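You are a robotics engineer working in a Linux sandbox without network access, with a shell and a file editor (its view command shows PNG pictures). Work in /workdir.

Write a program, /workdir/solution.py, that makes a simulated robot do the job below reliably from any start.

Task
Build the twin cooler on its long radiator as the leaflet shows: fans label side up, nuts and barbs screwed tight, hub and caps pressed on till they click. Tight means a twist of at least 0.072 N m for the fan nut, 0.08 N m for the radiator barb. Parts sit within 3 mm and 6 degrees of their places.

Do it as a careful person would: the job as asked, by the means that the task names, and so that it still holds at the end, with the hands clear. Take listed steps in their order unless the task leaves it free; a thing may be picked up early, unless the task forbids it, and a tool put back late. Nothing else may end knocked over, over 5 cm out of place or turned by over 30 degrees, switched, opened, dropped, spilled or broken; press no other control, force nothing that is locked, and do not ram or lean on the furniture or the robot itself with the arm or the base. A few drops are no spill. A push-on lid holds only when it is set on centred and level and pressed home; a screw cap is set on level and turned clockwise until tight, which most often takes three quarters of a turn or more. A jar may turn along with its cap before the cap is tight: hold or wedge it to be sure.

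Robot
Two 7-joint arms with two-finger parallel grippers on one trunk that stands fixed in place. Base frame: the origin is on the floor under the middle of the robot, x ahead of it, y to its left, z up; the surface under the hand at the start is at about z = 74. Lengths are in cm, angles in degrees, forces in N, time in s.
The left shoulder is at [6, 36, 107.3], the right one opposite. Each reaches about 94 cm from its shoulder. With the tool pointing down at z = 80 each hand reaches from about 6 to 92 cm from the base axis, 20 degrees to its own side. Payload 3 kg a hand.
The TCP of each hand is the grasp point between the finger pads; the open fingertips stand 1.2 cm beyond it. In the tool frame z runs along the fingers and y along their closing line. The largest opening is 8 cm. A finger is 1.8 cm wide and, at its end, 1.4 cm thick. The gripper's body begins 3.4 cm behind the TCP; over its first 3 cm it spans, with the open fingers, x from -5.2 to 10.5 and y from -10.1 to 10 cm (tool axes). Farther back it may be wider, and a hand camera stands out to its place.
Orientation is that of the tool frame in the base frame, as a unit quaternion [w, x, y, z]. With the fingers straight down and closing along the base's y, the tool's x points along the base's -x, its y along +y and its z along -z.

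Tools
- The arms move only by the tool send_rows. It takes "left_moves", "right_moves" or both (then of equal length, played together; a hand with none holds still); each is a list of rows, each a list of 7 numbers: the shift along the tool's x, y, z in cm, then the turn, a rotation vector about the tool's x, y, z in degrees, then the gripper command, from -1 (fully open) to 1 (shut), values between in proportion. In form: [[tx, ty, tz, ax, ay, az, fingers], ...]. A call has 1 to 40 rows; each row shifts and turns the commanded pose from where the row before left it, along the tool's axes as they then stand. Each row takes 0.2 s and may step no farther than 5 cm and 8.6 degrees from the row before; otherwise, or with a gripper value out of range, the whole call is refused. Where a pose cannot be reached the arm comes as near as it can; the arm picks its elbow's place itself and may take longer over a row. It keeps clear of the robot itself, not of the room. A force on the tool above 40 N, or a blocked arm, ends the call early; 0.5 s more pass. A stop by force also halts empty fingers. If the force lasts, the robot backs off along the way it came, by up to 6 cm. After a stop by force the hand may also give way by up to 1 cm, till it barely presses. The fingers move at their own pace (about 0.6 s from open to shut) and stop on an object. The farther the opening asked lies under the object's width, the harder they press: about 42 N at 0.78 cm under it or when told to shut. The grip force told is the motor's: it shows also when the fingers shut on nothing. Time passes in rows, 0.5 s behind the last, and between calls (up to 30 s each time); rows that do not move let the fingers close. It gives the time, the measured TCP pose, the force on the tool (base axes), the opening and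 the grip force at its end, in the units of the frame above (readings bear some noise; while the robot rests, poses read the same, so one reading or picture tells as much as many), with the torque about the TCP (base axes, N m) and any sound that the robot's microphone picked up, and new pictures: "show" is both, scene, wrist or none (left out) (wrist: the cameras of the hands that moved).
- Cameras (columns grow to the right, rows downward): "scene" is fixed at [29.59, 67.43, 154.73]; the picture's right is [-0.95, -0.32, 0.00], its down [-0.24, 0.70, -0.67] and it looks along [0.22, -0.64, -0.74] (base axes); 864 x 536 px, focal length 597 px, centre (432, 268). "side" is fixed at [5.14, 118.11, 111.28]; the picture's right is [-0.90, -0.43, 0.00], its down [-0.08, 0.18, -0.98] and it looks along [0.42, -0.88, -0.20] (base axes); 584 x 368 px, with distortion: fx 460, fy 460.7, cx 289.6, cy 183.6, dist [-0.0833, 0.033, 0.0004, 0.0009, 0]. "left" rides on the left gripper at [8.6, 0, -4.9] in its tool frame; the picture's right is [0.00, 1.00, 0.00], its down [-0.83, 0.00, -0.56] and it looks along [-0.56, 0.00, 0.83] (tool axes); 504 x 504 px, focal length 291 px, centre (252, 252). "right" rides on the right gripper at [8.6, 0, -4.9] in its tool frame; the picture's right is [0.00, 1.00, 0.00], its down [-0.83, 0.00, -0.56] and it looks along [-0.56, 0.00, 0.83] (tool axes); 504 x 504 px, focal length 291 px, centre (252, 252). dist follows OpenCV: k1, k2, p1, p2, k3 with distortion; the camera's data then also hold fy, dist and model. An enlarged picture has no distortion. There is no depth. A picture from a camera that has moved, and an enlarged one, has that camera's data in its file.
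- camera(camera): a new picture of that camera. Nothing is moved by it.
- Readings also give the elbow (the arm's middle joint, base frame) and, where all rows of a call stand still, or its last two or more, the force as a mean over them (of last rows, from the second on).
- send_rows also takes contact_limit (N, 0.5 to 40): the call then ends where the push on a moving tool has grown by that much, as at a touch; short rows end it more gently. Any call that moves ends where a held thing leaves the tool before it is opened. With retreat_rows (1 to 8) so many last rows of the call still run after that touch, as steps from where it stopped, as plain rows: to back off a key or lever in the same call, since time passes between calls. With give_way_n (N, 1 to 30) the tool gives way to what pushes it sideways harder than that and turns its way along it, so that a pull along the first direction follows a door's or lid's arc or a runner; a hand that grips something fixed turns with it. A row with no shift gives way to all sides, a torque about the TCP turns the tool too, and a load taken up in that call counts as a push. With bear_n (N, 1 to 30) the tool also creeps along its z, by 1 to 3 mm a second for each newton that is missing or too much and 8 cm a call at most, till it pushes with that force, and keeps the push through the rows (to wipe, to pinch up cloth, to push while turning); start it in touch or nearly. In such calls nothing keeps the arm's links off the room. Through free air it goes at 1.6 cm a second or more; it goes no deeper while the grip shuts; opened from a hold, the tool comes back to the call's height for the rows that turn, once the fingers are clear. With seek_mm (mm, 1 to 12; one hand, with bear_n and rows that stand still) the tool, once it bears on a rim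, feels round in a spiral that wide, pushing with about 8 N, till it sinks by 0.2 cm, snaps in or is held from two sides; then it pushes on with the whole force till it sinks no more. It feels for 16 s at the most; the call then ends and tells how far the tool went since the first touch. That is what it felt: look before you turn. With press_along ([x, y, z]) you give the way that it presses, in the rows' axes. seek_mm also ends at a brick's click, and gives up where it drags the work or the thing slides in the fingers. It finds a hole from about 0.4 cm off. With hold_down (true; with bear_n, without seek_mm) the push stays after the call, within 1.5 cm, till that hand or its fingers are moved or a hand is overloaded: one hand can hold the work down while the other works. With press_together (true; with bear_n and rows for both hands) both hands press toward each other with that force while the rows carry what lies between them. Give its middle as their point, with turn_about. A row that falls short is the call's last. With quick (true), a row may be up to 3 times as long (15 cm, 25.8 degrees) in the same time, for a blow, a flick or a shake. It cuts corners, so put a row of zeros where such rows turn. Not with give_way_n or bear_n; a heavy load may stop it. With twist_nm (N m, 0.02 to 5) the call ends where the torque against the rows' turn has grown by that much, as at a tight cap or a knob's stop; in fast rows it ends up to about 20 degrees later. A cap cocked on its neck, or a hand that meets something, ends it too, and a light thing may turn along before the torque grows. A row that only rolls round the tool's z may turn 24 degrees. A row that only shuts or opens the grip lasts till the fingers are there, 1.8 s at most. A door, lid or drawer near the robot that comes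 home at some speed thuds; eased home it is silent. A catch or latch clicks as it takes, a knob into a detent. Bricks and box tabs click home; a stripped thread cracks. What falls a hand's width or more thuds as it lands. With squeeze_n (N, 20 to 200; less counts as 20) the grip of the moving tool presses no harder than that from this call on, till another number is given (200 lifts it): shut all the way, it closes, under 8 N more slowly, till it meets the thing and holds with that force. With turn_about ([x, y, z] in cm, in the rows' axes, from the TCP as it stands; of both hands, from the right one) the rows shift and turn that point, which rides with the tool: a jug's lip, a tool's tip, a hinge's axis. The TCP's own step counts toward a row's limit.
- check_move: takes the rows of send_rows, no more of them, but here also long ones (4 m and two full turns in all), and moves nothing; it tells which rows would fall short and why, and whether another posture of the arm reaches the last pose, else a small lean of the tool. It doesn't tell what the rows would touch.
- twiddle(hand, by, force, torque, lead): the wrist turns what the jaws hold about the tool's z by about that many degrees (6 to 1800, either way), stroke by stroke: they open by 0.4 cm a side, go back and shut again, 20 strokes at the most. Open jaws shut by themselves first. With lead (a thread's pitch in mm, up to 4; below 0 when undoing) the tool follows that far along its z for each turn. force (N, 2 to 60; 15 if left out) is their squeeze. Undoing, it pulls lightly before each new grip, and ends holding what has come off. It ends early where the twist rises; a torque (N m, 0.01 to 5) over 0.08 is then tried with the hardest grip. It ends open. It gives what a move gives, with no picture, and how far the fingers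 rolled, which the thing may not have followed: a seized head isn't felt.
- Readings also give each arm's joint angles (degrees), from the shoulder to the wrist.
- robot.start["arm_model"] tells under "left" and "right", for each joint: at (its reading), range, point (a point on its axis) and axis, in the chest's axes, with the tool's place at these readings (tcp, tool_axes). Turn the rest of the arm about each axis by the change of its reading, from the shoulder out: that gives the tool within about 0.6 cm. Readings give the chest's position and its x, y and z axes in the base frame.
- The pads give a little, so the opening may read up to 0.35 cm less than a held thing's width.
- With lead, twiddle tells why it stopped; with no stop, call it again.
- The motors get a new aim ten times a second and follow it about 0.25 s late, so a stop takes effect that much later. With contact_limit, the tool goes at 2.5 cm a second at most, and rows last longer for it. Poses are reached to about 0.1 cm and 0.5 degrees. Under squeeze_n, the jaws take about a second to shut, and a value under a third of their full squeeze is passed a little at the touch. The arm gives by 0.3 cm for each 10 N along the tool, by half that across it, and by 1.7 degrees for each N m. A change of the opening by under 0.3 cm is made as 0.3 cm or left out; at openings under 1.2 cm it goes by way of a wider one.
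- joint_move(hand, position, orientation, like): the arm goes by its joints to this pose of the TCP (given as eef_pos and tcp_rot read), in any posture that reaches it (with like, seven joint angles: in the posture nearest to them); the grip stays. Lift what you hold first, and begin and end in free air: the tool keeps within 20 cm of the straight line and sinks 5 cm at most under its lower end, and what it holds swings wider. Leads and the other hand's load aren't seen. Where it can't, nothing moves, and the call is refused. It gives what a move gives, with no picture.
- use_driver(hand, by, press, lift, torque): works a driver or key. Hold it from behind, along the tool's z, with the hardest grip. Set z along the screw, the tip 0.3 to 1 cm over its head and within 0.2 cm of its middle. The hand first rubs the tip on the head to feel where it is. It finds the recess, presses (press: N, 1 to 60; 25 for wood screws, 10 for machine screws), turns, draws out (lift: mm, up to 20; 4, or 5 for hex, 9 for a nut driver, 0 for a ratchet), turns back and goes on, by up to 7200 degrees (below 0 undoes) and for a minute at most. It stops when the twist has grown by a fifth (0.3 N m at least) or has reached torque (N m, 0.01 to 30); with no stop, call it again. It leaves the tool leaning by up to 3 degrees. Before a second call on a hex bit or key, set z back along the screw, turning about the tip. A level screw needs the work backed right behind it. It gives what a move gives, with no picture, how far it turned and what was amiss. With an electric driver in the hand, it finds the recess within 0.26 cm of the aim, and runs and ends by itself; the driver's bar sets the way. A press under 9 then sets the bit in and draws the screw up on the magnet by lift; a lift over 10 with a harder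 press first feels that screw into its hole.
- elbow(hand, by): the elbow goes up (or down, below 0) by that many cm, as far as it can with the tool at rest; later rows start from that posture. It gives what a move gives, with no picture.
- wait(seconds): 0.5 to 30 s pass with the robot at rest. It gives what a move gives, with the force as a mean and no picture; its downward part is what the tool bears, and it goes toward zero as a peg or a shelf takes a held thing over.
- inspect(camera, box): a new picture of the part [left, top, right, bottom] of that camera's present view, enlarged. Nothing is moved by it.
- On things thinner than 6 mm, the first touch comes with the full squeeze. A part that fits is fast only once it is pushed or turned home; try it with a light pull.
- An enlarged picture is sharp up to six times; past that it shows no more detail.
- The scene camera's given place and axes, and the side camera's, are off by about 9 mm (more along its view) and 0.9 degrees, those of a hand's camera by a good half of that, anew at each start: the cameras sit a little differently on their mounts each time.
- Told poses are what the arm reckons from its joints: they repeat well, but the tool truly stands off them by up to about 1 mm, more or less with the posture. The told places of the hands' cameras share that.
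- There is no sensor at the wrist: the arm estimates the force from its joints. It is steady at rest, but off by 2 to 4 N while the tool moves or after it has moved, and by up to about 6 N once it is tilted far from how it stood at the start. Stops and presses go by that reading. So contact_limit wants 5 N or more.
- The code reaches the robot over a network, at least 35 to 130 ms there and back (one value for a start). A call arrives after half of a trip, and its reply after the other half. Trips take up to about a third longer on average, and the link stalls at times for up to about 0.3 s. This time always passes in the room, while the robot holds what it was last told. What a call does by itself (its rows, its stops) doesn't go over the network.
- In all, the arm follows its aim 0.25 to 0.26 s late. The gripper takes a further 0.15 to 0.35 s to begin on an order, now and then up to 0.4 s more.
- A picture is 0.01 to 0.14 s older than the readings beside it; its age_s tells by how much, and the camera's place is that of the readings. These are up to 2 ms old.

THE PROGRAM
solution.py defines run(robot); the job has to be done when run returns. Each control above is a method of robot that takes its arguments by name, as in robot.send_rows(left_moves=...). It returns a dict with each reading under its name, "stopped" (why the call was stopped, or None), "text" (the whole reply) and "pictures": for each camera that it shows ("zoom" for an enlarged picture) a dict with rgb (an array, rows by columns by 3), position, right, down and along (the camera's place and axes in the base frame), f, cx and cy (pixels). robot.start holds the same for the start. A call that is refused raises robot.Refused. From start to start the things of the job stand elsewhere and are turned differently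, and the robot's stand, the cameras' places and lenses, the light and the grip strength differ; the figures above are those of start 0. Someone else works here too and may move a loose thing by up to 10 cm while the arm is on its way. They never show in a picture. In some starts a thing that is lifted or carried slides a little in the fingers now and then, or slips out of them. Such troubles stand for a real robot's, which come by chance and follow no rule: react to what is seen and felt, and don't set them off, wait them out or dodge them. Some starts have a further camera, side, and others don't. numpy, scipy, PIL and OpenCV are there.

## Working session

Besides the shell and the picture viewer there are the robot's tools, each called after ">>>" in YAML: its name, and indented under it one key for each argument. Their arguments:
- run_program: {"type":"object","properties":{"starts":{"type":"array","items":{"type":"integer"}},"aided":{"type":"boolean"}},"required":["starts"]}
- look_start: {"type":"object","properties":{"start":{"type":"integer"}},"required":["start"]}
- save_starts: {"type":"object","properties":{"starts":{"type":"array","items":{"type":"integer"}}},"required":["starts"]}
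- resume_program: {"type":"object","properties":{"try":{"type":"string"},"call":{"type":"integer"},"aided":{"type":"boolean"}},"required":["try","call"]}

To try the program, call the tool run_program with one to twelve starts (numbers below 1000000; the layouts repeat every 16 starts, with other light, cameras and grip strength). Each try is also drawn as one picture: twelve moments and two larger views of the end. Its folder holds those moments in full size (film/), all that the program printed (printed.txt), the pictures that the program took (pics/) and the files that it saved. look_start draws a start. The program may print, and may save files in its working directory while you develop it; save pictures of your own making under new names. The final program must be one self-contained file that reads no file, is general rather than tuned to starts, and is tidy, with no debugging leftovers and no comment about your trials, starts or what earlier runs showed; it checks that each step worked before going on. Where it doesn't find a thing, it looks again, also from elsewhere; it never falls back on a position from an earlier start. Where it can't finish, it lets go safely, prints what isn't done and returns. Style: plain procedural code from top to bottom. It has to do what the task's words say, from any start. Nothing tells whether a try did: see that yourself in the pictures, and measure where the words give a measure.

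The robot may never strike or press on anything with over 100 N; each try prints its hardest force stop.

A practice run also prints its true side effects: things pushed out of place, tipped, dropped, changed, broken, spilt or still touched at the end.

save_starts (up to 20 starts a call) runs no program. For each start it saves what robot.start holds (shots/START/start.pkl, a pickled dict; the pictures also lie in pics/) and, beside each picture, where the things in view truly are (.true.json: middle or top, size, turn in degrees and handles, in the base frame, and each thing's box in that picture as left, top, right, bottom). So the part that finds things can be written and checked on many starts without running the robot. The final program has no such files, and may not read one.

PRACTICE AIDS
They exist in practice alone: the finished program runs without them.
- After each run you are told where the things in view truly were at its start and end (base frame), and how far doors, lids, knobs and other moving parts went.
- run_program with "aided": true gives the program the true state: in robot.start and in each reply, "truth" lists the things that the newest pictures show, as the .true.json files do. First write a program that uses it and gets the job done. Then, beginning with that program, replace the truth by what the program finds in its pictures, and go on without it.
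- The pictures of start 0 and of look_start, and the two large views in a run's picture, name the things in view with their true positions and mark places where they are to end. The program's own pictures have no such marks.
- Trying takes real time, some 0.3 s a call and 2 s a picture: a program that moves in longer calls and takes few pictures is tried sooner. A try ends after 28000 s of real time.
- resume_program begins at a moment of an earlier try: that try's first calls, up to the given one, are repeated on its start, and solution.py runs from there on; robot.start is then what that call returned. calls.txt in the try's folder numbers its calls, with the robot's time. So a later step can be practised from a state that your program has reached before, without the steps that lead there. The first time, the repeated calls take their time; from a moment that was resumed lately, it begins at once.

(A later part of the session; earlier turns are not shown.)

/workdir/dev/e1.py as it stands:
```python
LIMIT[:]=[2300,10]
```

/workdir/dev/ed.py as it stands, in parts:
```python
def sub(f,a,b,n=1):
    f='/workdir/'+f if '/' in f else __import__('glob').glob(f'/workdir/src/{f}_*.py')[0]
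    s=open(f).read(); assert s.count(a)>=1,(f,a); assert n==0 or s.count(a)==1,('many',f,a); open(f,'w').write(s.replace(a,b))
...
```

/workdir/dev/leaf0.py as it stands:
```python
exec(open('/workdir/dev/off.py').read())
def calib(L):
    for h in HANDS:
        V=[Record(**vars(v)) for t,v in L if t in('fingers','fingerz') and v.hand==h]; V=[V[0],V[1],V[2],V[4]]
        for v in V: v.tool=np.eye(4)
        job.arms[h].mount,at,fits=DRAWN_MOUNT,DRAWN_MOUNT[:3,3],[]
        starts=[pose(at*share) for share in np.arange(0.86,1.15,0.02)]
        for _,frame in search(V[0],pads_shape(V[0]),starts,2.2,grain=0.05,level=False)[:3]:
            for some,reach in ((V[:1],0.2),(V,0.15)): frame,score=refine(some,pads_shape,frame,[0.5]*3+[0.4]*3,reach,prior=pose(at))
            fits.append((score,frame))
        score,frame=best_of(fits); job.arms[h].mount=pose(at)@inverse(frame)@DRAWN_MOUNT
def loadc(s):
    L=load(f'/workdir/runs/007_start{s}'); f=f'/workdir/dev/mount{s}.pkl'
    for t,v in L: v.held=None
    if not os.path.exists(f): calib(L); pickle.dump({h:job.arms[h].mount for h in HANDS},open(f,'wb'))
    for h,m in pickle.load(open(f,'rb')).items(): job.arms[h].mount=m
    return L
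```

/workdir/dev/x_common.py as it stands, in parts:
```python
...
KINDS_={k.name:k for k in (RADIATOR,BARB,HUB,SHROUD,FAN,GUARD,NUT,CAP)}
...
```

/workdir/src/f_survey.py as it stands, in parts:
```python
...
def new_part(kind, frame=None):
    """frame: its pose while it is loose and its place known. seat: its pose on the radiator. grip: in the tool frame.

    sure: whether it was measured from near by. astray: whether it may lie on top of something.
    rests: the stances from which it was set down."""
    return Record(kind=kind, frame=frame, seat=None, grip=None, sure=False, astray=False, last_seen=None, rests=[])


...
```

```bash
cd /workdir && cat src/h_handle.py src/i_fit.py; cat /tmp/t.py dev/rm.py dev/L.sh dev/m.py dev/ed.py
```

```text
# ---------------------------------------------------------------- taking and setting down

PAD_OUTLINE = np.array([(x * side, 0, z) for x, z in ((0.9, -0.5), (0.9, 1.0), (0.72, 1.2)) for side in (-1, 1)])
TILT_RANGE = (-31, 47)


def grip_choice(stance, span, cost, use, room=1.0):
    """use: "fit" if the part can be fitted from this grip, "turn" if stood up, "shift" or "pry" if only moved."""
    return Record(stance=np.array(stance, float), span=span, width=span + room, cost=cost, use=use)


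def pinch(point, yaw, tilt, lowest, roll=0.0):
    """The stance that has the pads' middle over a point and their lowest corner at a height."""
    frame = tool_pose((0, 0, 0, yaw, tilt, roll))
    x, y, _ = point - carry(frame, (0, 0, 0.4))
    return np.array([x, y, lowest - carry(frame, PAD_OUTLINE)[:, 2].min(), yaw, tilt, roll])


def off_table(stance, width):
    """The stance, raised if the fingers would graze the table."""
    return raised(stance, max(0, TABLE + 0.1 - carry(tool_pose(stance), spread_fingers(width))[:, 2].min()))


def standing_grips(kind, frame):
    """Grips on a part that stands upright or nearly so."""
    if kind is SHROUD:
        spots = [(heading(side) * 5.65, side + flip) for side in range(0, 360, 90) for flip in (90, 270)]
    else:
        turns = {"fan": range(0, 360, 90), "guard": DIAGONALS, "hub": (90, 270)}.get(kind.name, range(0, 360, 15))
        spots = [(np.zeros(3), turn) for turn in turns]
    choices = []
    for point, turn in spots:
        for tilt in (0, 12, -12, 24, -24, 36):
            stance = off_table(stance_of(frame @ tool_pose(pinch(point, turn, tilt, kind.foot)), 0), kind.span + 1.2)
            choices.append(grip_choice(stance, kind.span, abs(tilt) / 20, "shift" if tilt else "fit", 1.15 if kind is SHROUD else 1))
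    return choices


def lying_grips(kind, frame):
    """Grips on a small part that lies on its side or stands on its head."""
    axis, choices, on_head = frame[:3, 2], [], lean(frame) > 150
    waist, middle = carry(frame, (0, 0, kind.waist)), middle_of(kind, frame)
    floor = max(TABLE, carry(frame, kind.hull)[:, 2].min() if on_head else waist[2] - kind.radius)
    if kind is HUB:
        sides, span = [frame[:3, 1], -frame[:3, 1]], 4.4
    else:
        sides, span = [heading(bearing(axis) + turn) for turn in (range(0, 360, 30) if on_head else (90, 270))], kind.span
    for side in sides:
        for tilt in (*TILT_RANGE, TILT_RANGE[0] + 6, TILT_RANGE[1] - 6):
            for gap in (0.12, 0.3, 0.5):
                stance = pinch(middle, bearing(side) - 90, tilt, floor + gap, np.degrees(np.arcsin(side[2])))
                tool = tool_pose(stance)
                if not on_head:
                    stance[:3] += (kind.heel - ((carry(tool, PAD_OUTLINE) - frame[:3, 3]) @ axis).min()) * axis
                if (on_head or tool[:3, 2] @ axis < -0.2) and gap < kind.radius - 0.2:
                    choices.append(grip_choice(stance, span, 2 * gap + 0.5 * (tilt not in TILT_RANGE), "turn"))
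    for turn in (0, 90, 180, 270) if not on_head else ():
        endwise = turn % 180 > 0
        for skew in (0, -12, 12, -24, 24):
            for tilt in (0, 15, -15, 30, -30, 45):
                for gap in (0.12, 0.3, 0.5):
                    stance = pinch(middle if endwise else waist, bearing(sides[0]) - 90 + turn + skew, tilt, floor + gap)
                    if kind is HUB and not endwise:
                        stance[:3] += 0.5 * axis
                    cost = abs(tilt) / 30 + abs(skew) / 8 + 2 * gap + 0.7 * (endwise and kind is not HUB)
                    if gap < kind.radius - 0.2 and (abs(skew) < 20 or kind is not HUB):
                        choices.append(grip_choice(stance, kind.height if endwise else span, cost, "shift", 1 + abs(skew) / 24))
    return choices


def awkward_grips(kind, frame):
    """Leaning, skew and off-centre grips that get a small part out of a tight spot."""
    dice, count = np.random.default_rng(0), 9000
    stances = dice.uniform((0, 0, 0, 0, -45, -14), (0, 0, 0, 360, 62, 14), (count, 6))
    spots = dice.uniform((-0.5, -3, 0.3), (0.5, 3, 1.0), (count, 3))
    stances[::2, 5], spots[1::2, 1] = 0, 0
    turns = tool_pose(stances)[:, :3, :3]
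    stances[:, :3] = middle_of(kind, frame) - (turns @ spots[..., None])[..., 0]
    spans = np.ptp(turns[:, :, 1] @ carry(frame, kind.hull).T, axis=1)
    rooms = 0.9 + 2 * np.abs(spots[:, 1])
    skews = np.abs(wrap(stances[:, 3] - bearing(frame[:3, 1 if kind is HUB else 2]), 90)) * (kind is HUB or 40 < lean(frame) < 150)
    costs = 2 + np.abs(stances[:, 4:] / (45, 10)).sum(1) + np.abs(spots * (1.5, 0.6, 1.5)).sum(1) + skews / (10 if kind is HUB else 25)
    return [grip_choice(stance, span, cost, "pry", room) for stance, span, cost, room in zip(stances, spans, costs, rooms)
            if span + room <= 8]


def grips(hand, choices, floor):
    """Those of some grips that are in reach and clear, the best first."""
    stances = unwound(hand, np.reshape([choice.stance for choice in choices], (-1, 6)))
    widths = np.array([choice.width for choice in choices])
    costs = strain(hand, stances, widths, floor)
    good = np.flatnonzero(np.isfinite(costs))
    costs[good] += 0.3 * strain(hand, [cruising(hand, stance) for stance in stances[good]], widths[good], floor)
    found = []
    for index in np.flatnonzero(np.isfinite(costs)):
        snags = sum(hand == other and apart(stances[index], spot) < 0.6 for other, spot in job.snags)
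        found.append(Record(**{**vars(choices[index]), "hand": hand, "stance": stances[index],
                               "cost": choices[index].cost + costs[index] + 3 * snags}))
    return sorted(found, key=lambda choice: choice.cost)


def apart(stance, other):
    return length((stance - other) * [1, 1, 1, 0.05, 0.05, 0])


def best_grip(kind, frame, floor, fitters, favourite=None, tiers=3):
    """The grip that brings a part to its seat soonest, or None. Its steps: how often the part is set down before.

    tiers: 1 leaves out the grips that only move it."""
    upright, small, found = lean(frame) < 40, kind.period != 90, []
    choices = standing_grips(kind, frame) if upright else lying_grips(kind, frame) if small else []
    for uses in (["fit", "turn"], ["shift"], ["pry"])[:tiers]:
        choices = awkward_grips(kind, frame) if small and "pry" in uses else choices
        for hand in HANDS:
            for choice in grips(hand, [choice for choice in choices if choice.use in uses], floor)[:1]:
                ready = choice.use == "fit" and hand in fitters
                choice.steps = 0 if ready else 1 + (choice.use != "turn" and not upright) + (lean(frame) > 150)
                choice.cost += 4 * choice.steps + 0.7 * (hand not in fitters) - (hand == favourite)
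                found.append(choice)
        if found and min(choice.cost - 4 * choice.steps for choice in found) < 3.5:
            break
    return min(found, key=lambda choice: choice.cost, default=None)


def take(part, views, choice):
    """Grips a part that was just studied, and lifts it."""
    hand, kind = choice.hand, part.kind
    arm = job.arms[hand]
    job.snags.append((hand, choice.stance))
    travel(hand, raised(choice.stance, np.ptp(carry(part.frame, kind.hull)[:, 2]) + 1.8), choice.width + 1.5)
    view = look(hand) if kind.period == 90 else zoom_on(hand, part)
    _, frame = fit_loose([*views, view], part, part.frame, 0.2)
    frame, score = refine([view], kind.form, frame, [0.03, 0.03, 0.02, 0.05, 0.05, 0.5], 0.1, lambda view: things_in(view, part))
    trace("hover", choice.use, choice.stance, score, six(inverse(part.frame) @ frame), view=view, form=kind.form, frame=frame)
    if score < 0.7 * kind.least:
        lose(part)
    shift = middle_of(kind, frame) - middle_of(kind, part.frame)
    stance, part.frame = choice.stance + [*shift, 0, 0, 0], frame
    glide(hand, raised(stance, kind.radius + 0.6 if kind.period != 90 else 1.4), width=choice.width)
    move(hand, stance, contact_limit=7)
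    if tool_now(hand)[2, 3] > stance[2] + 0.3:
        part.sure = False
        raise Setback(f"the fingers did not get down beside the {kind.name}")
    set_fingers(hand, 0)
    trace("shut", opening(hand), choice.span, tool_now(hand)[:3, 3] - stance[:3])
    narrowest = min(choice.span, kind.span) if choice.use in ("shift", "pry") else choice.span
    if not max(0.08, narrowest - 0.45) < opening(hand) < choice.span + 0.5:
        set_fingers(hand, choice.width)
        raise Setback(f"the {kind.name} was not gripped")
    tool = look(hand).tool
    part.grip, part.frame, part.astray, arm.held, arm.held_width = inverse(tool) @ frame, None, False, part, opening(hand)
    centre_in_grip(part, choice)
    feel_grip(hand, 0.08)
    glide(hand, raised(arm.stance, 1.5))
    job.snags.pop()


def centre_in_grip(part, choice):
    """Allows for the closing fingers pushing the part to their middle."""
    if part.kind is SHROUD:
        part.grip[1, 3] = np.sign(part.grip[1, 3]) * 5.83
    else:
        part.grip[1, 3] -= middle_of(part.kind, part.grip)[1]


def let_go(hand, room=1.0):
    arm = job.arms[hand]
    part = arm.held
    part.frame, part.sure, arm.held = tool_now(hand) @ part.grip, False, None
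    set_fingers(hand, max(1.3, arm.held_width + room))
    move(hand, raised(arm.stance, part.kind.height + 1.5))


def rest_attitudes(hand, stand_up):
    """The tool's tilts and rolls that bring the held part near to standing, or else to lying level."""
    tool, part = tool_now(hand), job.arms[hand].held
    axis = (tool @ part.grip)[:3, 2]
    goal = UP if stand_up or axis[2] > 0.75 else unit(axis * [1, 1, 0])
    if axis @ goal < -0.8:
        return [(TILT_RANGE[int(job.arms[hand].stance[4] < 0)] * share, 0) for share in (1, 0.85)]
    tilt, roll = stance_of(pose(turn=Rotation.align_vectors(goal, axis)[0].as_rotvec(degrees=True)) @ tool, 0)[4:]
    return sorted({(np.clip(tilt, TILT_RANGE[0] + ease, TILT_RANGE[1] - ease), roll) for ease in (0, 4, 8)},
                  key=lambda attitude: abs(attitude[0] - tilt))


def rest_stances(hand, tilt, roll, fitters, floor):
    """Stances that set the held part on a free spot of the table, and their costs."""
    arm = job.arms[hand]
    kind, grip, width = arm.held.kind, arm.held.grip, opening(hand) + 1.2
    spots = corners(np.arange(24, 76, 2.0), np.arange(-60, 52, 2.0), (TABLE,))
    room = cv2.distanceTransform((floor.bare < TABLE + 0.05).astype(np.uint8), cv2.DIST_L2, 5)[cells(spots)] * CELL
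    reach = [length((spots - shoulder(other))[:, :2]) for other in fitters or HANDS]
    costs = np.maximum(0, np.abs(np.array(reach) - 54) - 12).min(0) / 5 + length(spots - arm.stance[:3]) / 25
    costs += np.maximum(0, kind.radius + 4 - room) / 2
    costs[~on_table(spots, kind.radius + 4.5) | (room < kind.radius + 0.8)] = np.inf
    order = [index for index in np.argsort(costs)[:130] if np.isfinite(costs[index])]
    stances, totals = [np.zeros((0, 6))], [np.zeros(0)]
    for yaw in range(0, 360, 20):
        tool = tool_pose((0, 0, 0, yaw, tilt, roll))
        frame, tips = tool @ grip, carry(tool, spread_fingers(width))[:, 2].min()
        offset = np.array([*middle_of(kind, frame)[:2], min(carry(frame, kind.hull)[:, 2].min(), tips - 0.05)])
        footprint = carry(frame, kind.skin) - offset
        clear = [index for index in order if floor.wide[cells(spots[index] + footprint)].max() < TABLE + 0.05]
        stances.append(unwound(hand, np.column_stack([spots[clear] - offset, np.tile([yaw, tilt, roll], (len(clear), 1))])))
        totals.append(costs[clear] + np.abs(stances[-1][:, 3] - arm.stance[3]) / 150)
    stances, totals = np.vstack(stances), np.concatenate(totals)
    return stances, totals + strain(hand, stances, width, floor)


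def next_cost(kind, frame, floor, fitters):
    """The cost of taking a part again from a pose, even if it rolls or turns a little as it is let go."""
    middle, worst = middle_of(kind, frame), 0
    roll = 1.8 * np.cross(frame[:3, 2], UP) if lean(frame) > 40 else np.array([0.3, 0.3, 0])
    for way, turn in ((0, 0), (1, 12), (-1, -12), (1, -12), (-1, 12))[:5 if lean(frame) > 40 else 3]:
        moved = pose(middle + way * roll, UP * turn * (1 if lean(frame) > 40 else 0.3)) @ pose(-middle) @ frame
        then = best_grip(kind, moved, floor, fitters, tiers=1)
        if then is None:
            return 14 if way else 25
        worst = max(worst, then.cost)
    return worst


def resting_place(hand, fitters, stand_up):
    """The stance that sets the held part down where it can best be taken again."""
    part, floor, found = job.arms[hand].held, ground(), []
    for rank, (tilt, roll) in enumerate(rest_attitudes(hand, stand_up)):
        stances, costs = rest_stances(hand, tilt, roll, fitters, floor)
        for _ in range(45):
            if not np.isfinite(costs).any():
                break
            stance, cost = stances[costs.argmin()], costs.min()
            costs += 2 * np.exp(-np.square(length((stances - stance) * [0.16, 0.16, 0, 0.02, 0, 0])))
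            if np.isfinite(strain(hand, [cruising(hand, stance)], opening(hand), floor)[0]):
                frame = set_level(part.kind, tool_pose(stance) @ part.grip)[0]
                then = next_cost(part.kind, frame, floor, fitters)
                found.append((cost + rank + then + 4 * sum(apart(stance, spot) < 3 for spot in part.rests), stance))
                if found[-1][0] - cost - rank < 2 + 4.5 * (lean(frame) > 40):
                    return min(found, key=lambda place: place[0])[1]
    if not found:
        raise Setback(f"there is no room to set the {part.kind.name} down")
    return min(found, key=lambda place: place[0])[1]


def put_down(hand, fitters, stand_up=False):
    part = job.arms[hand].held
    stance = resting_place(hand, fitters, stand_up)
    part.rests.append(stance)
    travel(hand, raised(stance, 1.8))
    feel_grip(hand)
    stance = raised(stance, TABLE - 0.04 - carry(tool_pose(stance) @ part.grip, part.kind.hull)[:, 2].min())
    reply = move(hand, stance, contact_limit=6)
    trace("set", stance, bool(reply["stopped"]), reply[hand + "_ft_force"], lean(tool_now(hand) @ part.grip))
    check_hold(hand)
    let_go(hand, 1.4)
    part.frame = set_level(part.kind, part.frame)[0]


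def loose_parts(kind):
    """The parts of a kind that wait to be fitted. Those that were lost are looked for, near by at first."""
    def waiting():
        return [part for part in job.parts if part.kind is kind and part.seat is None]

    for part in waiting():
        if part.frame is None and not search_near(part, part.last_seen):
            job.parts, job.stale = [other for other in job.parts if other is not part], True
    if job.stale or not waiting():
        survey()
        for end in (-8, 8):
            part = new_part(kind)
            if sum(other.kind is kind for other in job.parts) < kind.count and search_near(part, carry(job.radiator, (end, 0, 0))):
                job.parts.append(part)
    if not waiting():
        raise Setback(f"no loose {kind.name} was found")
< truncated lines 274-289 >
... hand: viewpoint(hand, part.frame[:3, 3], 16)[1])
        views = study(hand, part)
        choice = best_grip(kind, part.frame, ground(part), fitters, hand)
        trace("plan", kind.name, fitters, hand, choice and (choice.hand, choice.use, choice.steps, round(choice.cost, 2)))
        if choice is None and all(other.sure for other in loose) and not any(choices):
            job.stale = True
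            raise Setback(f"no {kind.name} can be gripped")
        if choice is not None and choice.hand == hand:
            take(part, views, choice)
            if choice.steps == 0:
                return hand
            put_down(hand, fitters, choice.use == "turn")
    raise Setback(f"the {kind.name} could not be got ready")


# ---------------------------------------------------------------- fitting the parts

def seatings(hand, kind, seat, grip, floor):
    """The ways round in which a held part can go on its seat, the best first, each with its stance.

    arc: how far the hand can turn clockwise from there."""
    turns = np.arange(0, 360, kind.period or 10)
    seats = [seat @ flat(0, 0, 0, turn) for turn in turns]
    stances = unwound(hand, [stance_of(job.radiator @ way @ inverse(grip), 0) for way in seats])
    width = kind.span + 1.0
    costs = strain(hand, stances, width, floor)
    arcs = np.array([10 * np.argmin(np.append(np.isfinite(np.roll(costs[::-1], index + 1)), False)) - 10 for index in range(len(turns))])
    costs += 0.3 * strain(hand, stances + [0, 0, CRUISE - TABLE - seat[2, 3], 0, 0, 0], width, floor)
    if kind in (BARB, NUT):
        costs += np.where(arcs < 30, np.inf, np.maximum(0, 130 - arcs) / 25)
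    if kind is FAN:
        costs += 2 * np.abs(np.sin(np.radians(stances[:, 3] - bearing(job.radiator[:3, 0]))))
    return [Record(seat=seats[index], stance=stances[index], arc=arcs[index])
            for index in np.argsort(costs) if np.isfinite(costs[index])]


def hands_for(kind, seat, floor):
    """The hands that can fit a part on a seat."""
    grip = inverse(tool_pose(standing_grips(kind, flat(0, 0, TABLE))[0].stance)) @ flat(0, 0, TABLE)
    return [hand for hand in HANDS if seatings(hand, kind, seat, grip, floor)]


def seat_stance(hand, seat):
    arm = job.arms[hand]
    return stance_of(job.radiator @ seat @ inverse(arm.held.grip), arm.stance[3])


def above_seat(hand, seat):
    """How high the held part is over its seat."""
    return (tool_now(hand) @ job.arms[hand].held.grip)[2, 3] - (job.radiator @ seat)[2, 3]


def approach(hand, seat):
    """Brings the held part high over its seat, following the radiator if that was moved. Returns the way round."""
    part = job.arms[hand].held
    for _ in range(3):
        ways = seatings(hand, part.kind, seat, part.grip, ground())
        if not ways:
            break
        travel(hand, raised(cruising(hand, ways[0].stance), 1.0))
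        feel_grip(hand)
        if measure_radiator(hand, seat):
            return ways[0]
        find_radiator()
    raise Setback(f"the {part.kind.name} could not be brought over its place")


def line_up(hand, seat, height):
    """Lowers the held part to a height over its seat and measures both again. Returns the stance that seats it."""
    glide(hand, raised(seat_stance(hand, seat), height), contact_limit=12)
    feel_grip(hand)
    if not measure_radiator(hand, seat):
        raise Setback("the radiator is not where it was")
    stance = seat_stance(hand, seat)
    glide(hand, raised(stance, height - 0.5))
    return stance


def set_on(hand, seat, height, force, entry):
    """Lowers the held part from a height till it bears less than entry over its seat, feeling round if it misses.

    Returns the stance that seats it, and the last reply."""
    arm = job.arms[hand]
    for _ in range(4):
        stance = line_up(hand, seat, height)
        reply = move(hand, raised(stance, -0.4), contact_limit=force)
        check_hold(hand)
        trace("set on", arm.held.kind.name, above_seat(hand, seat), clicked(reply), reply[hand + "_ft_force"])
        if entry <= above_seat(hand, seat) < height - 0.7 and arm.held.kind is not SHROUD:
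            reply = move(hand, arm.stance, bear_n=10, seek_mm=2.5)
            resync(hand)
            check_hold(hand)
            trace("sought", above_seat(hand, seat), arm.stance - stance, extra(reply)[2:])
            job.radiator = pose([*(arm.stance - stance)[:2], 0]) @ job.radiator
            stance = seat_stance(hand, seat)
        if above_seat(hand, seat) < entry:
            return stance, reply
    raise Setback(f"the {arm.held.kind.name} did not go on")


def clicked(reply):
    return any(line.startswith("heard") and ("snap" in line or "click" in line) for line in reply["text"].splitlines())


def slide_on(hand, way):
    """Lowers a shroud, fan or guard over the studs. Tells whether it then lies flat in its place."""
    part = job.arms[hand].held
    set_on(hand, way.seat, STUD_TOP - way.seat[2, 3] + 0.9, 9, 0.3)
    let_go(hand)
    measure_radiator(hand, way.seat, 2)
    view, place = look(hand), job.radiator @ way.seat
    frame, score = refine([view], part.kind.form, place, [0.1, 0.1, 0.3, 2, 2, 1], 0.25, lambda view: things_in(view, part))
    miss = inverse(place) @ frame
    trace("fitted", part.kind.name, score, six(miss), view=view, form=part.kind.form, frame=frame)
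    return score > 0.7 * part.kind.least and length(miss[:3, 3]) < 0.4 and lean(miss) < 2


def screw_on(hand, way):
    """Sets a barb in its port or a nut on its stud and turns it. Tells whether it got tight."""
    arm = job.arms[hand]
    pitch, turns = THREADS[arm.held.kind.name]
    stance, _ = set_on(hand, way.seat, 1.8, 6, 0.58)
    centred = np.r_[(job.radiator @ way.seat)[:2, 3], stance[2:4], 0, 0]
    stroke, turned, stops = int(np.clip(way.arc - 10, 30, 150)), 0.0, 0
    for _ in range(round(720 * turns / stroke) + 8):
        torque = 0.13 if turned < turns + 1.5 else 0.1
        reply = call("twiddle", hand=hand, by=stroke, force=25, torque=torque, lead=10 * pitch)
        resync(hand)
        arm.fingers = 1 - opening(hand) / 4
        turned += reply["fingers rolled"] / 360
        stops = stops + 1 if "torque asked for" in (reply["stopped"] or "") else 0
        trace("twiddle", turned, reply["stopped"], reply["strokes"], arm.stance - centred, opening(hand))
        if opening(hand) < 1.0 or (stops > 1 and reply["fingers rolled"] < 25):
            break
        move(hand, raised(centred, pitch * max(0, turns - turned)), contact_limit=15)
    let_go(hand)
    return stops > 1 and turned > 0.6 * turns


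def press_on(hand, way):
    """Presses the hub on its pins or a cap on its stud. Tells whether it clicked home."""
    stance, reply = set_on(hand, way.seat, 1.8, 6, 0.5)
    click = clicked(reply)
    for force in (24, 32, 32):
        if click and above_seat(hand, way.seat) < 0.15:
            break
        reply = move(hand, raised(stance, -1.2), contact_limit=force, step=0.2)
        click = click or clicked(reply)
        feel_grip(hand)
        trace("pressed", click, above_seat(hand, way.seat), reply[hand + "_ft_force"])
    home = above_seat(hand, way.seat) < (0.35 if click else 0.12)
    let_go(hand)
    return home


def fit(kind, seat, skill):
    hand = fetch(kind, seat)
    part = job.arms[hand].held
    way = approach(hand, seat)
    trace("way", hand, way.stance, way.arc)
    if not skill(hand, way):
        part.astray = True
        raise Setback(f"the {kind.name} is not fast in its place")
    part.seat = way.seat


# ---------------------------------------------------------------- the job

THREADS = {"barb": (0.13, 3.0), "nut": (0.07, 6.0)}
STEPS = ((BARB, screw_on, [flat(*at, 3.22) for at in PORTS]),
         (HUB, press_on, [flat(-13.5, 0, 3.0)]),
         (SHROUD, slide_on, [flat(x, 0, 3.0) for x in (-6, 6)]),
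         (FAN, slide_on, [flat(x, 0, 4.0) for x in (-6, 6)]),
         (GUARD, slide_on, [flat(x, 0, 6.5) for x in (-6, 6)]),
         (NUT, screw_on, [flat(*at, 6.65) for at in OUTER_STUDS]),
         (CAP, press_on, [flat(*at, 6.65) for at in INNER_STUDS]))


def filled(kind, seat):
    return any(part.kind is kind and part.seat is not None and length((part.seat - seat)[:3, 3]) < 0.1 for part in job.parts)


def attempt(action, *arguments):
    """Does something. Tells whether it went through, and prints why not."""
    try:
        action(*arguments)
    except (Setback, job.robot.Refused) as setback:
        trace("SETBACK", setback)
        return False
    return True


def free_hand(hand):
    """Lifts a hand out of whatever it is among, and sets down what it holds."""
    arm = job.arms[hand]
    if not arm.parked:
        move(hand, cruising(hand, arm.stance), contact_limit=15)
    attempt(check_hold, hand)
    if arm.held is not None:
        put_down(hand, [])


def lower_and_let_go(hand):
    """Sets the held part down on whatever is under it."""
    stance = job.arms[hand].stance
    move(hand, raised(stance, TABLE - stance[2]), contact_limit=6)
    let_go(hand)


def build():
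    """Fits all parts in the leaflet's order, with some tries for each. Ends at the first one that cannot be fitted."""
    for kind, skill, seats in STEPS:
        for seat in seats:
            for _ in range(8):
                if filled(kind, seat): break
                checkpoint("fit")
                if attempt(fit, kind, seat, skill):
                    break
                for hand in HANDS:
                    any(attempt(free_hand, hand) for _ in range(3))
                    if job.arms[hand].held is not None:
                        return
            else:
                return


def run(robot):
    wake(robot)
    build()
    for hand in HANDS:
        if job.arms[hand].held is not None:
            attempt(lower_and_let_go, hand)
    for hand in sorted(HANDS, key=lambda hand: job.arms[hand].parked):
        attempt(park, hand)
    for kind, _, seats in STEPS:
        missing = sum(not filled(kind, seat) for seat in seats)
        if missing:
            print(f"Not done: {missing} of {len(seats)} of the {kind.name}s not fitted.")
exec(open('/workdir/dev/rm.py').read())
ims=[]
for s in [int(a) for a in sys.argv[1:]]:
    room(s); print('start',s,end=''); t0=time.time()
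    for p in job.parts: p.frame=set_level(p.kind,p.frame)[0]
    for kind,skill,seats in STEPS:
        out=[]
        for seat in seats:
            fitters=hands_for(kind,seat); loose=[p for p in job.parts if p.kind is kind and p.seat is None]
            if not loose: continue
            ch=[best_grip(kind,p.frame,ground(p),fitters) for p in loose]
            i=np.argmin([(c.cost if c else 99)+length((p.frame-job.radiator@seat)[:3,3])/25 for p,c in zip(loose,ch)]); c=ch[i]
            out.append(''.join(h[0] for h in fitters)+':'+(f'{c.hand[0]}{c.use[0]}{c.steps}/{c.cost-4*c.steps:.1f}' if c else 'NONE'+str(loose[i].frame[:2,3].round())))
            if c and c.use=='pry': print('\n    PRY',kind.name,loose[i].frame[:2,3],c.stance,round(c.span,2),round(c.width,2))
            if not c:
                p=loose[i]; m=middle_of(kind,p.frame); ims.append(planmap(ground(),[m],(m[0]-15,m[0]+15,m[1]-15,m[1]+15),2)[:296,:296])
            loose[i].seat=seat
        print(' ',kind.name,*out,end=';')
    print(round(time.time()-t0))
if ims: sheet(ims,n=4)
exec(open('/workdir/dev/sv.py').read())
def room(s):
    r=Fake(); r.start=pickle.load(open(f'/workdir/shots/{s%16}/start.pkl','rb')); wake(r)
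    job.radiator,job.corner,F,P=pickle.load(open(f'/workdir/dev/room{s}.pkl','rb'))
    if s in (11,13) and not os.path.exists(f'/workdir/dev/room{s}.new'): job.radiator=job.radiator@flat(1.2,0,0,180)
    job.fixtures=[([WALL],F[0]),(LEAFLET.solids,F[1])]+[(STRIPS[int(f[1,3]<job.radiator[1,3])].solids,f) for f in F[2:]]
    job.parts=[Record(kind=KINDS_[n],frame=f,seat=None,grip=None,sure=False) for n,f in P]
def why(hand,st,width,floor):
    fr=tool_pose(st[None]); aw,_=postures(hand,st[None])
    return 'B%.1f F%.2f A%.1f'%(headroom(floor.wide,fr,BODY_POINTS)[0],headroom(floor.near,fr,spread_fingers(width))[0],aw[0])
def planmap(floor,marks=(),box=(25,100,-70,55),k=1):
    i0,j0=cells(np.array([box[0],box[2]],float)); i1,j1=cells(np.array([box[1],box[3]],float))
    h=floor.bare[i0:i1,j0:j1]-TABLE; im=np.dstack([255-np.clip(70*np.sqrt(h)+40*(h>0.01),0,255)]*3).astype(np.uint8)
    im=cv2.resize(im,None,fx=k,fy=k,interpolation=cv2.INTER_NEAREST)
    for p in marks: cv2.circle(im,(int((p[1]-box[2])/CELL*k),int((p[0]-box[0])/CELL*k)),12,(255,0,0),1)
    return im[::-1,::-1].copy()
def state(run,n=None):
    d=glob.glob(f'/workdir/runs/{run}*')[0]; fs=sorted(glob.glob(d+'/state_*.pkl')); f=[f for f in fs if n is None or int(f[-8:-4])<=n][-1]
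    restore(Fake(),run,int(f[-8:-4])); return f
def survey_of(f):
    s=int(f.split('start')[-1].split('/')[0]); r=Fake(); r.start=pickle.load(open(f'/workdir/shots/{s%16}/start.pkl','rb')); wake(r)
    V,A,M=pickle.load(open(f,'rb')); un=lambda V:[Record(**{**v,'rgb':cv2.imdecode(v['rgb'],1),'held':None}) for v in V]; V,A=un(V),un(A)
    for h in M: job.arms[h].mount=M[h]
    for v in V+A: blot(v,finger_pieces(v.opening),v.tool)
    return V,A
def save_room(s): pickle.dump((job.radiator,job.corner,[f for _,f in job.fixtures],[(p.kind.name,p.frame) for p in job.parts]),open(f'/workdir/dev/room{s}.pkl','wb')); open(f'/workdir/dev/room{s}.new','w')
#!/bin/bash
# L.sh run from to [regex]
awk -v a=$2 -v b=$3 '{n=substr($1,2)+0} n>=a&&n<=b' /workdir/runs/$1*/log.txt | grep -E "${4:-.}" | grep -vE "checkpoint${5:+|$5}" | sed -E 's/np\.(float|int)64//g; s/ +/ /g; s/\[ /[/g; s/the twist at the wrist rose to the torque asked for/TQ/; s/([0-9]\.[0-9][0-9])[0-9]+/\1/g' | cut -c1-${W:-150}
"""montage of trace pictures: m.py run n1 n2 ... (call numbers or globs)"""
import sys,glob,cv2,numpy as np
run=glob.glob('/workdir/runs/'+sys.argv[1]+'*')[0] if not sys.argv[1].startswith('/') else sys.argv[1]
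fs=[f for a in sys.argv[2:] for f in sorted(glob.glob(run+('/v%04d_*.jpg'%int(a) if a.isdigit() else '/'+a)))]
n=min(len(fs),3 if len(fs)<=6 and len(fs)!=4 else 4); S=420 if n<=3 else 340
ims=[cv2.resize(cv2.imread(f),(S,S),interpolation=cv2.INTER_AREA) for f in fs]
while len(ims)%n: ims.append(np.zeros_like(ims[0]))
cv2.imwrite('/workdir/pics/a.png',np.vstack([np.hstack(ims[i:i+n]) for i in range(0,len(ims),n)])); print(len(fs))
def sub(f,a,b,n=1):
    f='/workdir/'+f if '/' in f else __import__('glob').glob(f'/workdir/src/{f}_*.py')[0]
    s=open(f).read(); assert s.count(a)>=1,(f,a); assert n==0 or s.count(a)==1,('many',f,a); open(f,'w').write(s.replace(a,b))
def redef(f,name,new):
    import re
    f=__import__('glob').glob(f'/workdir/src/{f}_*.py')[0]; s=open(f).read()
    m=re.search(r'^def '+name+r'\(.*?(?=^\S|\Z)',s,re.S|re.M); m=re.search(r'^def '+name+r'\([^\n]*\n(?:[ \t][^\n]*\n|\n)*',s,re.M); assert m,name
    open(f,'w').write(s[:m.start()]+(new.strip('\n')+'\n\n\n' if new.strip() else '')+s[m.end():])
```

```bash
cd /workdir && sed -n 270,303p src/h_handle.py; cat dev/sv.py dev/e2.py; tail -3 /tmp/mon.txt; ls runs | tail -12; ls runs/022*start22 | head -30; ls shots/*/ | head -20
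```

```text
            if sum(other.kind is kind for other in job.parts) < kind.count and search_near(part, carry(job.radiator, (end, 0, 0))):
                job.parts.append(part)
    if not waiting():
        raise Setback(f"no loose {kind.name} was found")
    return waiting()


def fetch(kind, seat):
    """Gets a part of a kind into a hand that can fit it on a seat, standing it up or handing it over on the way."""
    for _ in range(8):
        loose = loose_parts(kind)
        fitters = hands_for(kind, seat, ground(*loose))
        if not fitters:
            job.stale = True
            raise Setback(f"the {kind.name}'s place is out of reach")
        choices = [best_grip(kind, part.frame, ground(part), fitters) for part in loose]
        costs = [(choice.cost if choice else 30 + 40 * part.sure) - 15 * part.astray
                 + length((part.frame - job.radiator @ seat)[:3, 3]) / 25 for part, choice in zip(loose, choices)]
        part, choice = loose[np.argmin(costs)], choices[np.argmin(costs)]
        hand = choice.hand if choice else min(HANDS, key=lambda hand: viewpoint(hand, part.frame[:3, 3], 16)[1])
        views = study(hand, part)
        choice = best_grip(kind, part.frame, ground(part), fitters, hand)
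        trace("plan", kind.name, fitters, hand, choice and (choice.hand, choice.use, choice.steps, round(choice.cost, 2)))
        if choice is None and all(other.sure for other in loose) and not any(choices):
            job.stale = True
            raise Setback(f"no {kind.name} can be gripped")
        if choice is not None and choice.hand == hand:
            take(part, views, choice)
            if choice.steps == 0:
                return hand
            put_down(hand, fitters, choice.use == "turn")
    raise Setback(f"the {kind.name} could not be got ready")


exec(open('/workdir/dev/leaf0.py').read())
N={'radiator barb':'barb','fan hub':'hub','fan shroud':'shroud','radiator fan':'fan','finger guard':'guard','fan nut':'nut','stud cap':'cap'}
def old_views(s):
    L=loadc(s); R=[v for t,v in L if t=='rad']; ahead=[R[3],R[9]]+[job.arms[h].lens for h in HANDS]
    views=[v for t,v in L if t=='quad']
    for v in views+ahead: blot(v,finger_pieces(v.opening),v.tool)
    job.parts=[]; job.mistakes=[]
    return views,ahead
def compare(s):
    T=truth(s); bad=[]
    for t in T:
        if t['name'] in N:
            P=[p for p in job.parts if p.kind.name==N[t['name']]]
            d=min([length(middle_of(p.kind,p.frame)[:2]-t['centre'][:2]) for p in P],default=99)
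            if d>0.35: bad.append((N[t['name']],t['centre'],round(d,2)))
        else: print('  rad err',carry(job.radiator,(0.6,0,0))[:2]-t['centre'][:2],round(wrap(bearing(job.radiator[:3,0])-t['yaw']),2))
    print('  found',len(job.parts),'bad',bad)
def run(robot):
    restore(robot,'019_start8',261); job.reading=robot.start
    way,stance,hand=job.more['way'],job.more['stance'],job.more['hand']
    arm=job.arms[hand]; job.reading=call('wait',seconds=0.5); resync(hand); arm.fingers=1-opening(hand)/4
    def tr():
        t=call('camera',camera='scene')['truth']; items=t if isinstance(t,list) else t.get('things',t)
        return [(x['centre'],x['yaw']) for x in items if x['name']=='long radiator' or x['name']=='fan nut' and x['centre'][2]>80]
    centred=np.r_[(job.radiator@way.seat)[:2,3],stance[2:4],0,0]
    move(hand,centred)
    for tq in (0.03,0.03,0.05,0.05,0.075,0.075,0.1,0.1,0.12,0.12,0.15,0.15,0.2,0.2,0.3,0.3,0.5):
        reply = call("twiddle", hand=hand, by=130, force=25, torque=tq, lead=0.7)
        resync(hand); arm.fingers=1-opening(hand)/4
        print(tq,reply['fingers rolled'],(reply['stopped'] or '')[:50],reply['strokes'],round(arm.stance[3]-centred[3],1),[l for l in extra(reply) if 'heard' in l],tr())
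        move(hand,centred)
00:22 360 0.06
00:24 334 0.05
00:26 368 1.69
019_start14
019_start15
019_start5
019_start8
020_start8
021_start8
022_start17
022_start18
022_start19
022_start20
022_start22
022_start23
calls.txt
film
film.png
log.txt
pics
printed.txt
solution.py
state_0000.pkl
state_0161.pkl
state_0269.pkl
state_0310.pkl
state_0410.pkl
state_0456.pkl
state_0503.pkl
state_0549.pkl
state_0596.pkl
state_0643.pkl
state_0717.pkl
state_0790.pkl
state_0857.pkl
state_0919.pkl
state_1011.pkl
state_1106.pkl
state_1175.pkl
state_1259.pkl
state_1368.pkl
state_1384.pkl
survey_0056.pkl
v0063_1study.jpg
v0063_2study.jpg
shots/0/:
pics
start.pkl

shots/1/:
pics
start.pkl

shots/10/:
pics
start.pkl

shots/11/:
pics
start.pkl

shots/12/:
pics
start.pkl
```

```bash
cd /workdir && cat dev/leaf0.py dev/off.py | head -80; sed -i 's/hands_for(kind,seat);/hands_for(kind,seat,ground(*[p for p in job.parts if p.kind is kind and p.seat is None]));/' /tmp/t.py && python3 - <<'E'
exec(open('/workdir/dev/ed.py').read())
sub('dev/rm.py',"job.parts=[Record(kind=KINDS_[n],frame=f,seat=None,grip=None,sure=False) for n,f in P]","job.parts=[new_part(KINDS_[n],f) for n,f in P]")
E
./build.sh dev/x_common.py dev/e1.py; (python3 /tmp/t.py 0 1 2 3 4 5 6 7 > /tmp/o1.txt 2>&1 &  python3 /tmp/t.py 8 9 11 12 13 14 15 > /tmp/o2.txt 2>&1; wait); cat /tmp/o1.txt /tmp/o2.txt
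```

```text
exec(open('/workdir/dev/off.py').read())
def calib(L):
    for h in HANDS:
        V=[Record(**vars(v)) for t,v in L if t in('fingers','fingerz') and v.hand==h]; V=[V[0],V[1],V[2],V[4]]
        for v in V: v.tool=np.eye(4)
        job.arms[h].mount,at,fits=DRAWN_MOUNT,DRAWN_MOUNT[:3,3],[]
        starts=[pose(at*share) for share in np.arange(0.86,1.15,0.02)]
        for _,frame in search(V[0],pads_shape(V[0]),starts,2.2,grain=0.05,level=False)[:3]:
            for some,reach in ((V[:1],0.2),(V,0.15)): frame,score=refine(some,pads_shape,frame,[0.5]*3+[0.4]*3,reach,prior=pose(at))
            fits.append((score,frame))
        score,frame=best_of(fits); job.arms[h].mount=pose(at)@inverse(frame)@DRAWN_MOUNT
def loadc(s):
    L=load(f'/workdir/runs/007_start{s}'); f=f'/workdir/dev/mount{s}.pkl'
    for t,v in L: v.held=None
    if not os.path.exists(f): calib(L); pickle.dump({h:job.arms[h].mount for h in HANDS},open(f,'wb'))
    for h,m in pickle.load(open(f,'rb')).items(): job.arms[h].mount=m
    return L
"""offline helpers"""
import sys, glob, pickle, json, numpy as np, cv2, time
from PIL import Image
np.set_printoptions(precision=2, suppress=True, linewidth=170)
exec(''.join(open(f).read() for f in sorted(glob.glob('/workdir/src/*.py'))))
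class Fake: pass
def load(run):
    s=int(run.split('start')[-1]); r=Fake(); r.start=pickle.load(open(f'/workdir/shots/{s%16}/start.pkl','rb')); wake(r)
    L=[(t,Record(**v)) for t,v in pickle.load(open(run+'/log.pkl','rb'))]
    return L
def truth(s):
    T={}
    for c in ('scene','left','right','side'):
        for t in json.load(open(f'/workdir/shots/{s%16}/pics/000_{c}.true.json'))['things']: T[(t['name'],*t['centre'])]=t
    return list(T.values())
def sheet(ims,name='/workdir/pics/a.png',n=3,size=None,gamma=1):
    ims=[cv2.resize(i,size,interpolation=cv2.INTER_AREA) if size else i for i in ims]
    ims=[(255*(i/255.)**gamma).astype(np.uint8) for i in ims]
    while len(ims)%n: ims.append(np.zeros_like(ims[0]))
    Image.fromarray(np.vstack([np.hstack(ims[i:i+n]) for i in range(0,len(ims),n)])).save(name)
def load_old(run):
    s=int(run.split('start')[-1]); r=Fake(); r.start=pickle.load(open(f'/workdir/shots/{s%16}/start.pkl','rb')); wake(r)
    out=[]
    for e in pickle.load(open(run+'/log.pkl','rb')):
        v=view_from(e['h'],e['pic']); v.opening=e['width']; out.append((e['tag'],v))
    return out
def draw(view,form,frame,screens=(),im=None,col=(0,255,0),gamma=0.7,scale=1,spacing=4):
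    if im is None:
        im=(255*(view.rgb/255.)**gamma).astype(np.uint8)
        if scale!=1: im=cv2.resize(im,None,fx=scale,fy=scale,interpolation=cv2.INTER_CUBIC)
    e=outline(view,form(view) if callable(form) else form,frame,screens,spacing=spacing)
    for p,n,s in zip(e.pixels,e.normals,e.signs):
        q=(p+0.5)*scale-0.5
        cv2.circle(im,tuple(np.round(q*16).astype(int).tolist()),12,col if s==0 else ((255,0,0) if s>0 else (0,160,255)),-1,cv2.LINE_AA,4)
    return im
def rect(view,frame,xs,ys,z,res=40,gamma=0.6,grid=1):
    X,Y=np.meshgrid(np.arange(xs[0],xs[1],1/res)+.5/res,np.arange(ys[1],ys[0],-1/res)-.5/res)
    px,_=project(view,carry(frame,np.dstack([X,Y,np.full_like(X,z)])))
    im=cv2.remap(view.rgb,px.astype(np.float32),None,cv2.INTER_CUBIC); im=(255*(im/255.)**gamma).astype(np.uint8)
    if grid:
        for x in np.arange(np.ceil(xs[0]/grid)*grid,xs[1],grid):
            for y in np.arange(np.ceil(ys[0]/grid)*grid,ys[1],grid):
                cv2.drawMarker(im,(int((x-xs[0])*res),int((ys[1]-y)*res)),(0,255,0) if abs(x*y)>1e-6 else (255,0,255),cv2.MARKER_CROSS,5,1)
    return im
exec(open('/workdir/dev/x_common.py').read())
def pic(run,n):
    f=glob.glob(f'/workdir/runs/{run}*/pics/{n:03d}_*.json')[0]; j=json.load(open(f)); j['rgb']=np.array(Image.open(f[:-4]+'png').convert('RGB')); return j
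start 0  barb lr:rt1/2.0 lr:rt2/1.0;  hub r:lt1/2.0;  shroud lr:lf0/0.1 lr:rf0/0.6;  fan lr:rf0/0.0 lr:rf0/0.7;  guard lr:rf0/1.1 lr:lf0/2.0;  nut r:lf1/1.8 lr:ls1/1.9 lr:lt2/0.3 lr:lt2/0.3;  cap lr:rt1/2.9 lr:rs2/2.2 lr:rs2/2.4 lr:rs2/5.6;5
start 1  barb r:rs2/1.3 r:rs2/2.4;  hub lr:lt1/1.6;  shroud lr:lf0/0.0 lr:lf0/0.3;  fan lr:rf0/0.0 r:rf0/0.4;  guard lr:rf0/0.2 r:rs1/1.2;  nut lr:lf0/0.0 lr:lf0/0.4 r:rf0/0.9 r:rf0/1.6;  cap lr:rs2/0.2 r:rs2/1.3 lr:rs2/1.8 r:rs2/2.7;3
start 2
    PRY barb [ 55.46  -49.108] [ 54.069 -49.239  75.883 -81.712 -11.019  -1.758] 2.93 3.83
  barb lr:rt1/1.9 lr:rp2/5.4;  hub lr:lt1/2.9;  shroud lr:rf0/1.8 lr:rs1/1.8;  fan lr:rf0/0.0 lr:rf0/0.3;  guard lr:lf0/0.6 lr:ls1/1.9;  nut lr:lf0/0.2 lr:lf0/0.5 lr:lt2/0.4 lr:lt2/1.2;  cap lr:lt1/3.8 lr:ls2/1.6 lr:rs2/2.5 lr:rs2/2.1;4
start 3  barb lr:rt1/3.0 lr:rs2/0.6;  hub lr:ls2/1.7;  shroud lr:lf0/1.3 lr:lf0/1.6;  fan lr:rf0/0.0 lr:rf0/0.8;  guard lr:ls1/1.4 lr:rs1/1.9;  nut lr:lf0/0.8 lr:lt2/0.5 lr:lt2/0.3 lr:lt2/0.3;  cap lr:rs2/1.4 lr:rs2/2.3 lr:rs2/3.5 lr:rs2/3.4;7
start 4  barb r:rs2/0.3 r:rt1/1.8;  hub lr:lt1/0.5;  shroud lr:lf0/0.1 lr:lf0/0.3;  fan lr:lf0/0.3 lr:rf0/0.0;  guard lr:rf0/0.3 lr:rf0/0.9;  nut lr:lf0/0.0 lr:lf0/0.0 lr:rf0/0.0 r:lf1/1.5;  cap lr:rs2/0.6 lr:rs2/1.6 lr:rs2/1.8 lr:rs2/3.6;4
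start 5  barb r:rt1/1.8 r:rs2/3.8;  hub lr:lt1/2.1;  shroud lr:rf0/1.0 lr:lf0/1.8;  fan lr:rf0/0.0 lr:rf0/0.7;  guard lr:rf0/2.1 lr:rs1/1.9;  nut lr:rf0/0.0 lr:lf0/2.6 lr:ls1/1.5 r:lt2/1.1;  cap lr:rt1/1.5 lr:rt1/2.4 lr:rs2/0.4 lr:rs2/2.2;3
start 6  barb lr:rs2/0.8 lr:rs2/0.5;  hub lr:rs2/1.2;  shroud lr:rf0/1.1 lr:rs1/1.2;  fan lr:rf0/0.0 lr:lf0/1.0;  guard lr:ls1/1.9 lr:rs1/2.4;  nut lr:ls1/0.9 lr:lt2/0.3 lr:lt2/1.0 lr:lt2/1.2;  cap lr:rt1/1.7 lr:rs2/1.3 lr:rs2/1.8 lr:rs2/4.5;4
start 7  barb r:rs2/1.9 r:rs2/2.9;  hub lr:ls2/3.0;  shroud lr:lf0/0.3 r:rf0/0.8;  fan lr:rf0/0.0 r:rs1/2.5;  guard lr:rf0/0.6 r:rs1/1.1;  nut lr:lf0/0.0 lr:rf0/0.0 r:rf0/0.2 r:lt2/1.4;  cap lr:rt1/1.9 r:rs2/0.8 lr:rs2/0.2 r:rs2/1.7;3
start 8  barb r:rs2/1.8 r:rs2/3.6;  hub lr:lt1/1.0;  shroud lr:lf0/1.2 lr:rs1/1.7;  fan lr:rf0/0.0 lr:rf0/0.8;  guard lr:rf0/1.6 lr:rs1/1.6;  nut lr:rf0/0.0 lr:lf0/0.0 lr:rf0/0.3 r:lt1/2.9;  cap lr:rt1/1.3 lr:rt1/1.3 lr:rs2/4.1 lr:rs2/5.1;8
start 9  barb l:lt1/1.8 lr:rs2/2.4;  hub r:ls2/0.9;  shroud lr:lf0/0.3 lr:rf0/0.2;  fan lr:lf0/0.1 lr:rs1/1.2;  guard lr:rf0/0.4 lr:lf0/1.3;  nut r:rf0/0.0 lr:lf0/0.7 l:lf0/1.1 lr:lt2/0.3;  cap r:rt1/0.4 lr:rs2/0.2 lr:rs2/2.1;3
start 11  barb lr:rt1/1.0 lr:rt1/2.9;  hub lr:ls2/0.2;  shroud lr:rf0/0.2 lr:lf0/0.0;  fan lr:lf0/0.4 lr:rf0/0.3;  guard lr:rf0/0.5 lr:lf0/1.1;  nut lr:lt2/0.5 lr:lt2/0.8 lr:lt2/1.7 lr:ls2/1.3;  cap lr:rf0/0.0 lr:rs2/1.5 lr:rt1/1.1 lr:rs2/4.3;4
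start 12  barb r:rt1/2.4 r:rs2/2.8;  hub lr:lt1/1.6;  shroud lr:lf0/0.8 r:rs1/1.2;  fan lr:rf0/0.0 r:rf0/0.6;  guard lr:rf0/0.7 r:rs1/1.3;  nut lr:rf0/2.0 lr:ls1/1.2 r:rt2/1.0 r:lt2/1.1;  cap lr:rt1/1.4 r:rt1/1.3 lr:rt1/4.1 r:rs2/0.2;4
start 13  barb lr:rs2/0.2 lr:rs2/1.9;  hub lr:lt1/1.2;  shroud lr:rf0/0.4 lr:lf0/0.5;  fan lr:lf0/0.2 lr:rf0/0.6;  guard lr:rf0/1.0 lr:rs1/1.3;  nut lr:lf0/0.8 lr:lt2/0.6 lr:lt2/0.4 lr:lt2/0.7;  cap lr:rt1/1.2 lr:rs2/0.2 lr:rs2/0.9 lr:NONE[ 91. -26.];4
start 14  barb r:rt1/1.7 r:rt2/1.3;  hub lr:ls2/0.3;  shroud lr:lf0/0.4 lr:lf0/1.3;  fan lr:rf0/0.0 lr:rf0/0.7;  guard lr:rf0/0.4 lr:rs1/1.4;  nut lr:lf0/0.0 lr:rf0/0.0 lr:lt2/0.3 r:lt2/1.2;  cap lr:rf0/0.0 lr:rt1/1.9 lr:rs2/0.4 lr:rs2/2.0;3
start 15  barb lr:rt1/1.4 lr:rt1/1.8;  hub lr:lt1/0.8;  shroud lr:lf0/1.7 lr:rf0/2.8;  fan lr:rf0/0.4 lr:rf0/0.6;  guard lr:rs1/1.8 lr:ls1/2.0;  nut lr:rf0/0.2 lr:lf0/0.6 lr:lt2/1.1 lr:lt2/0.8;  cap lr:rt1/0.5 lr:rt1/1.8 lr:ls2/2.9 lr:rs2/2.8;3
```

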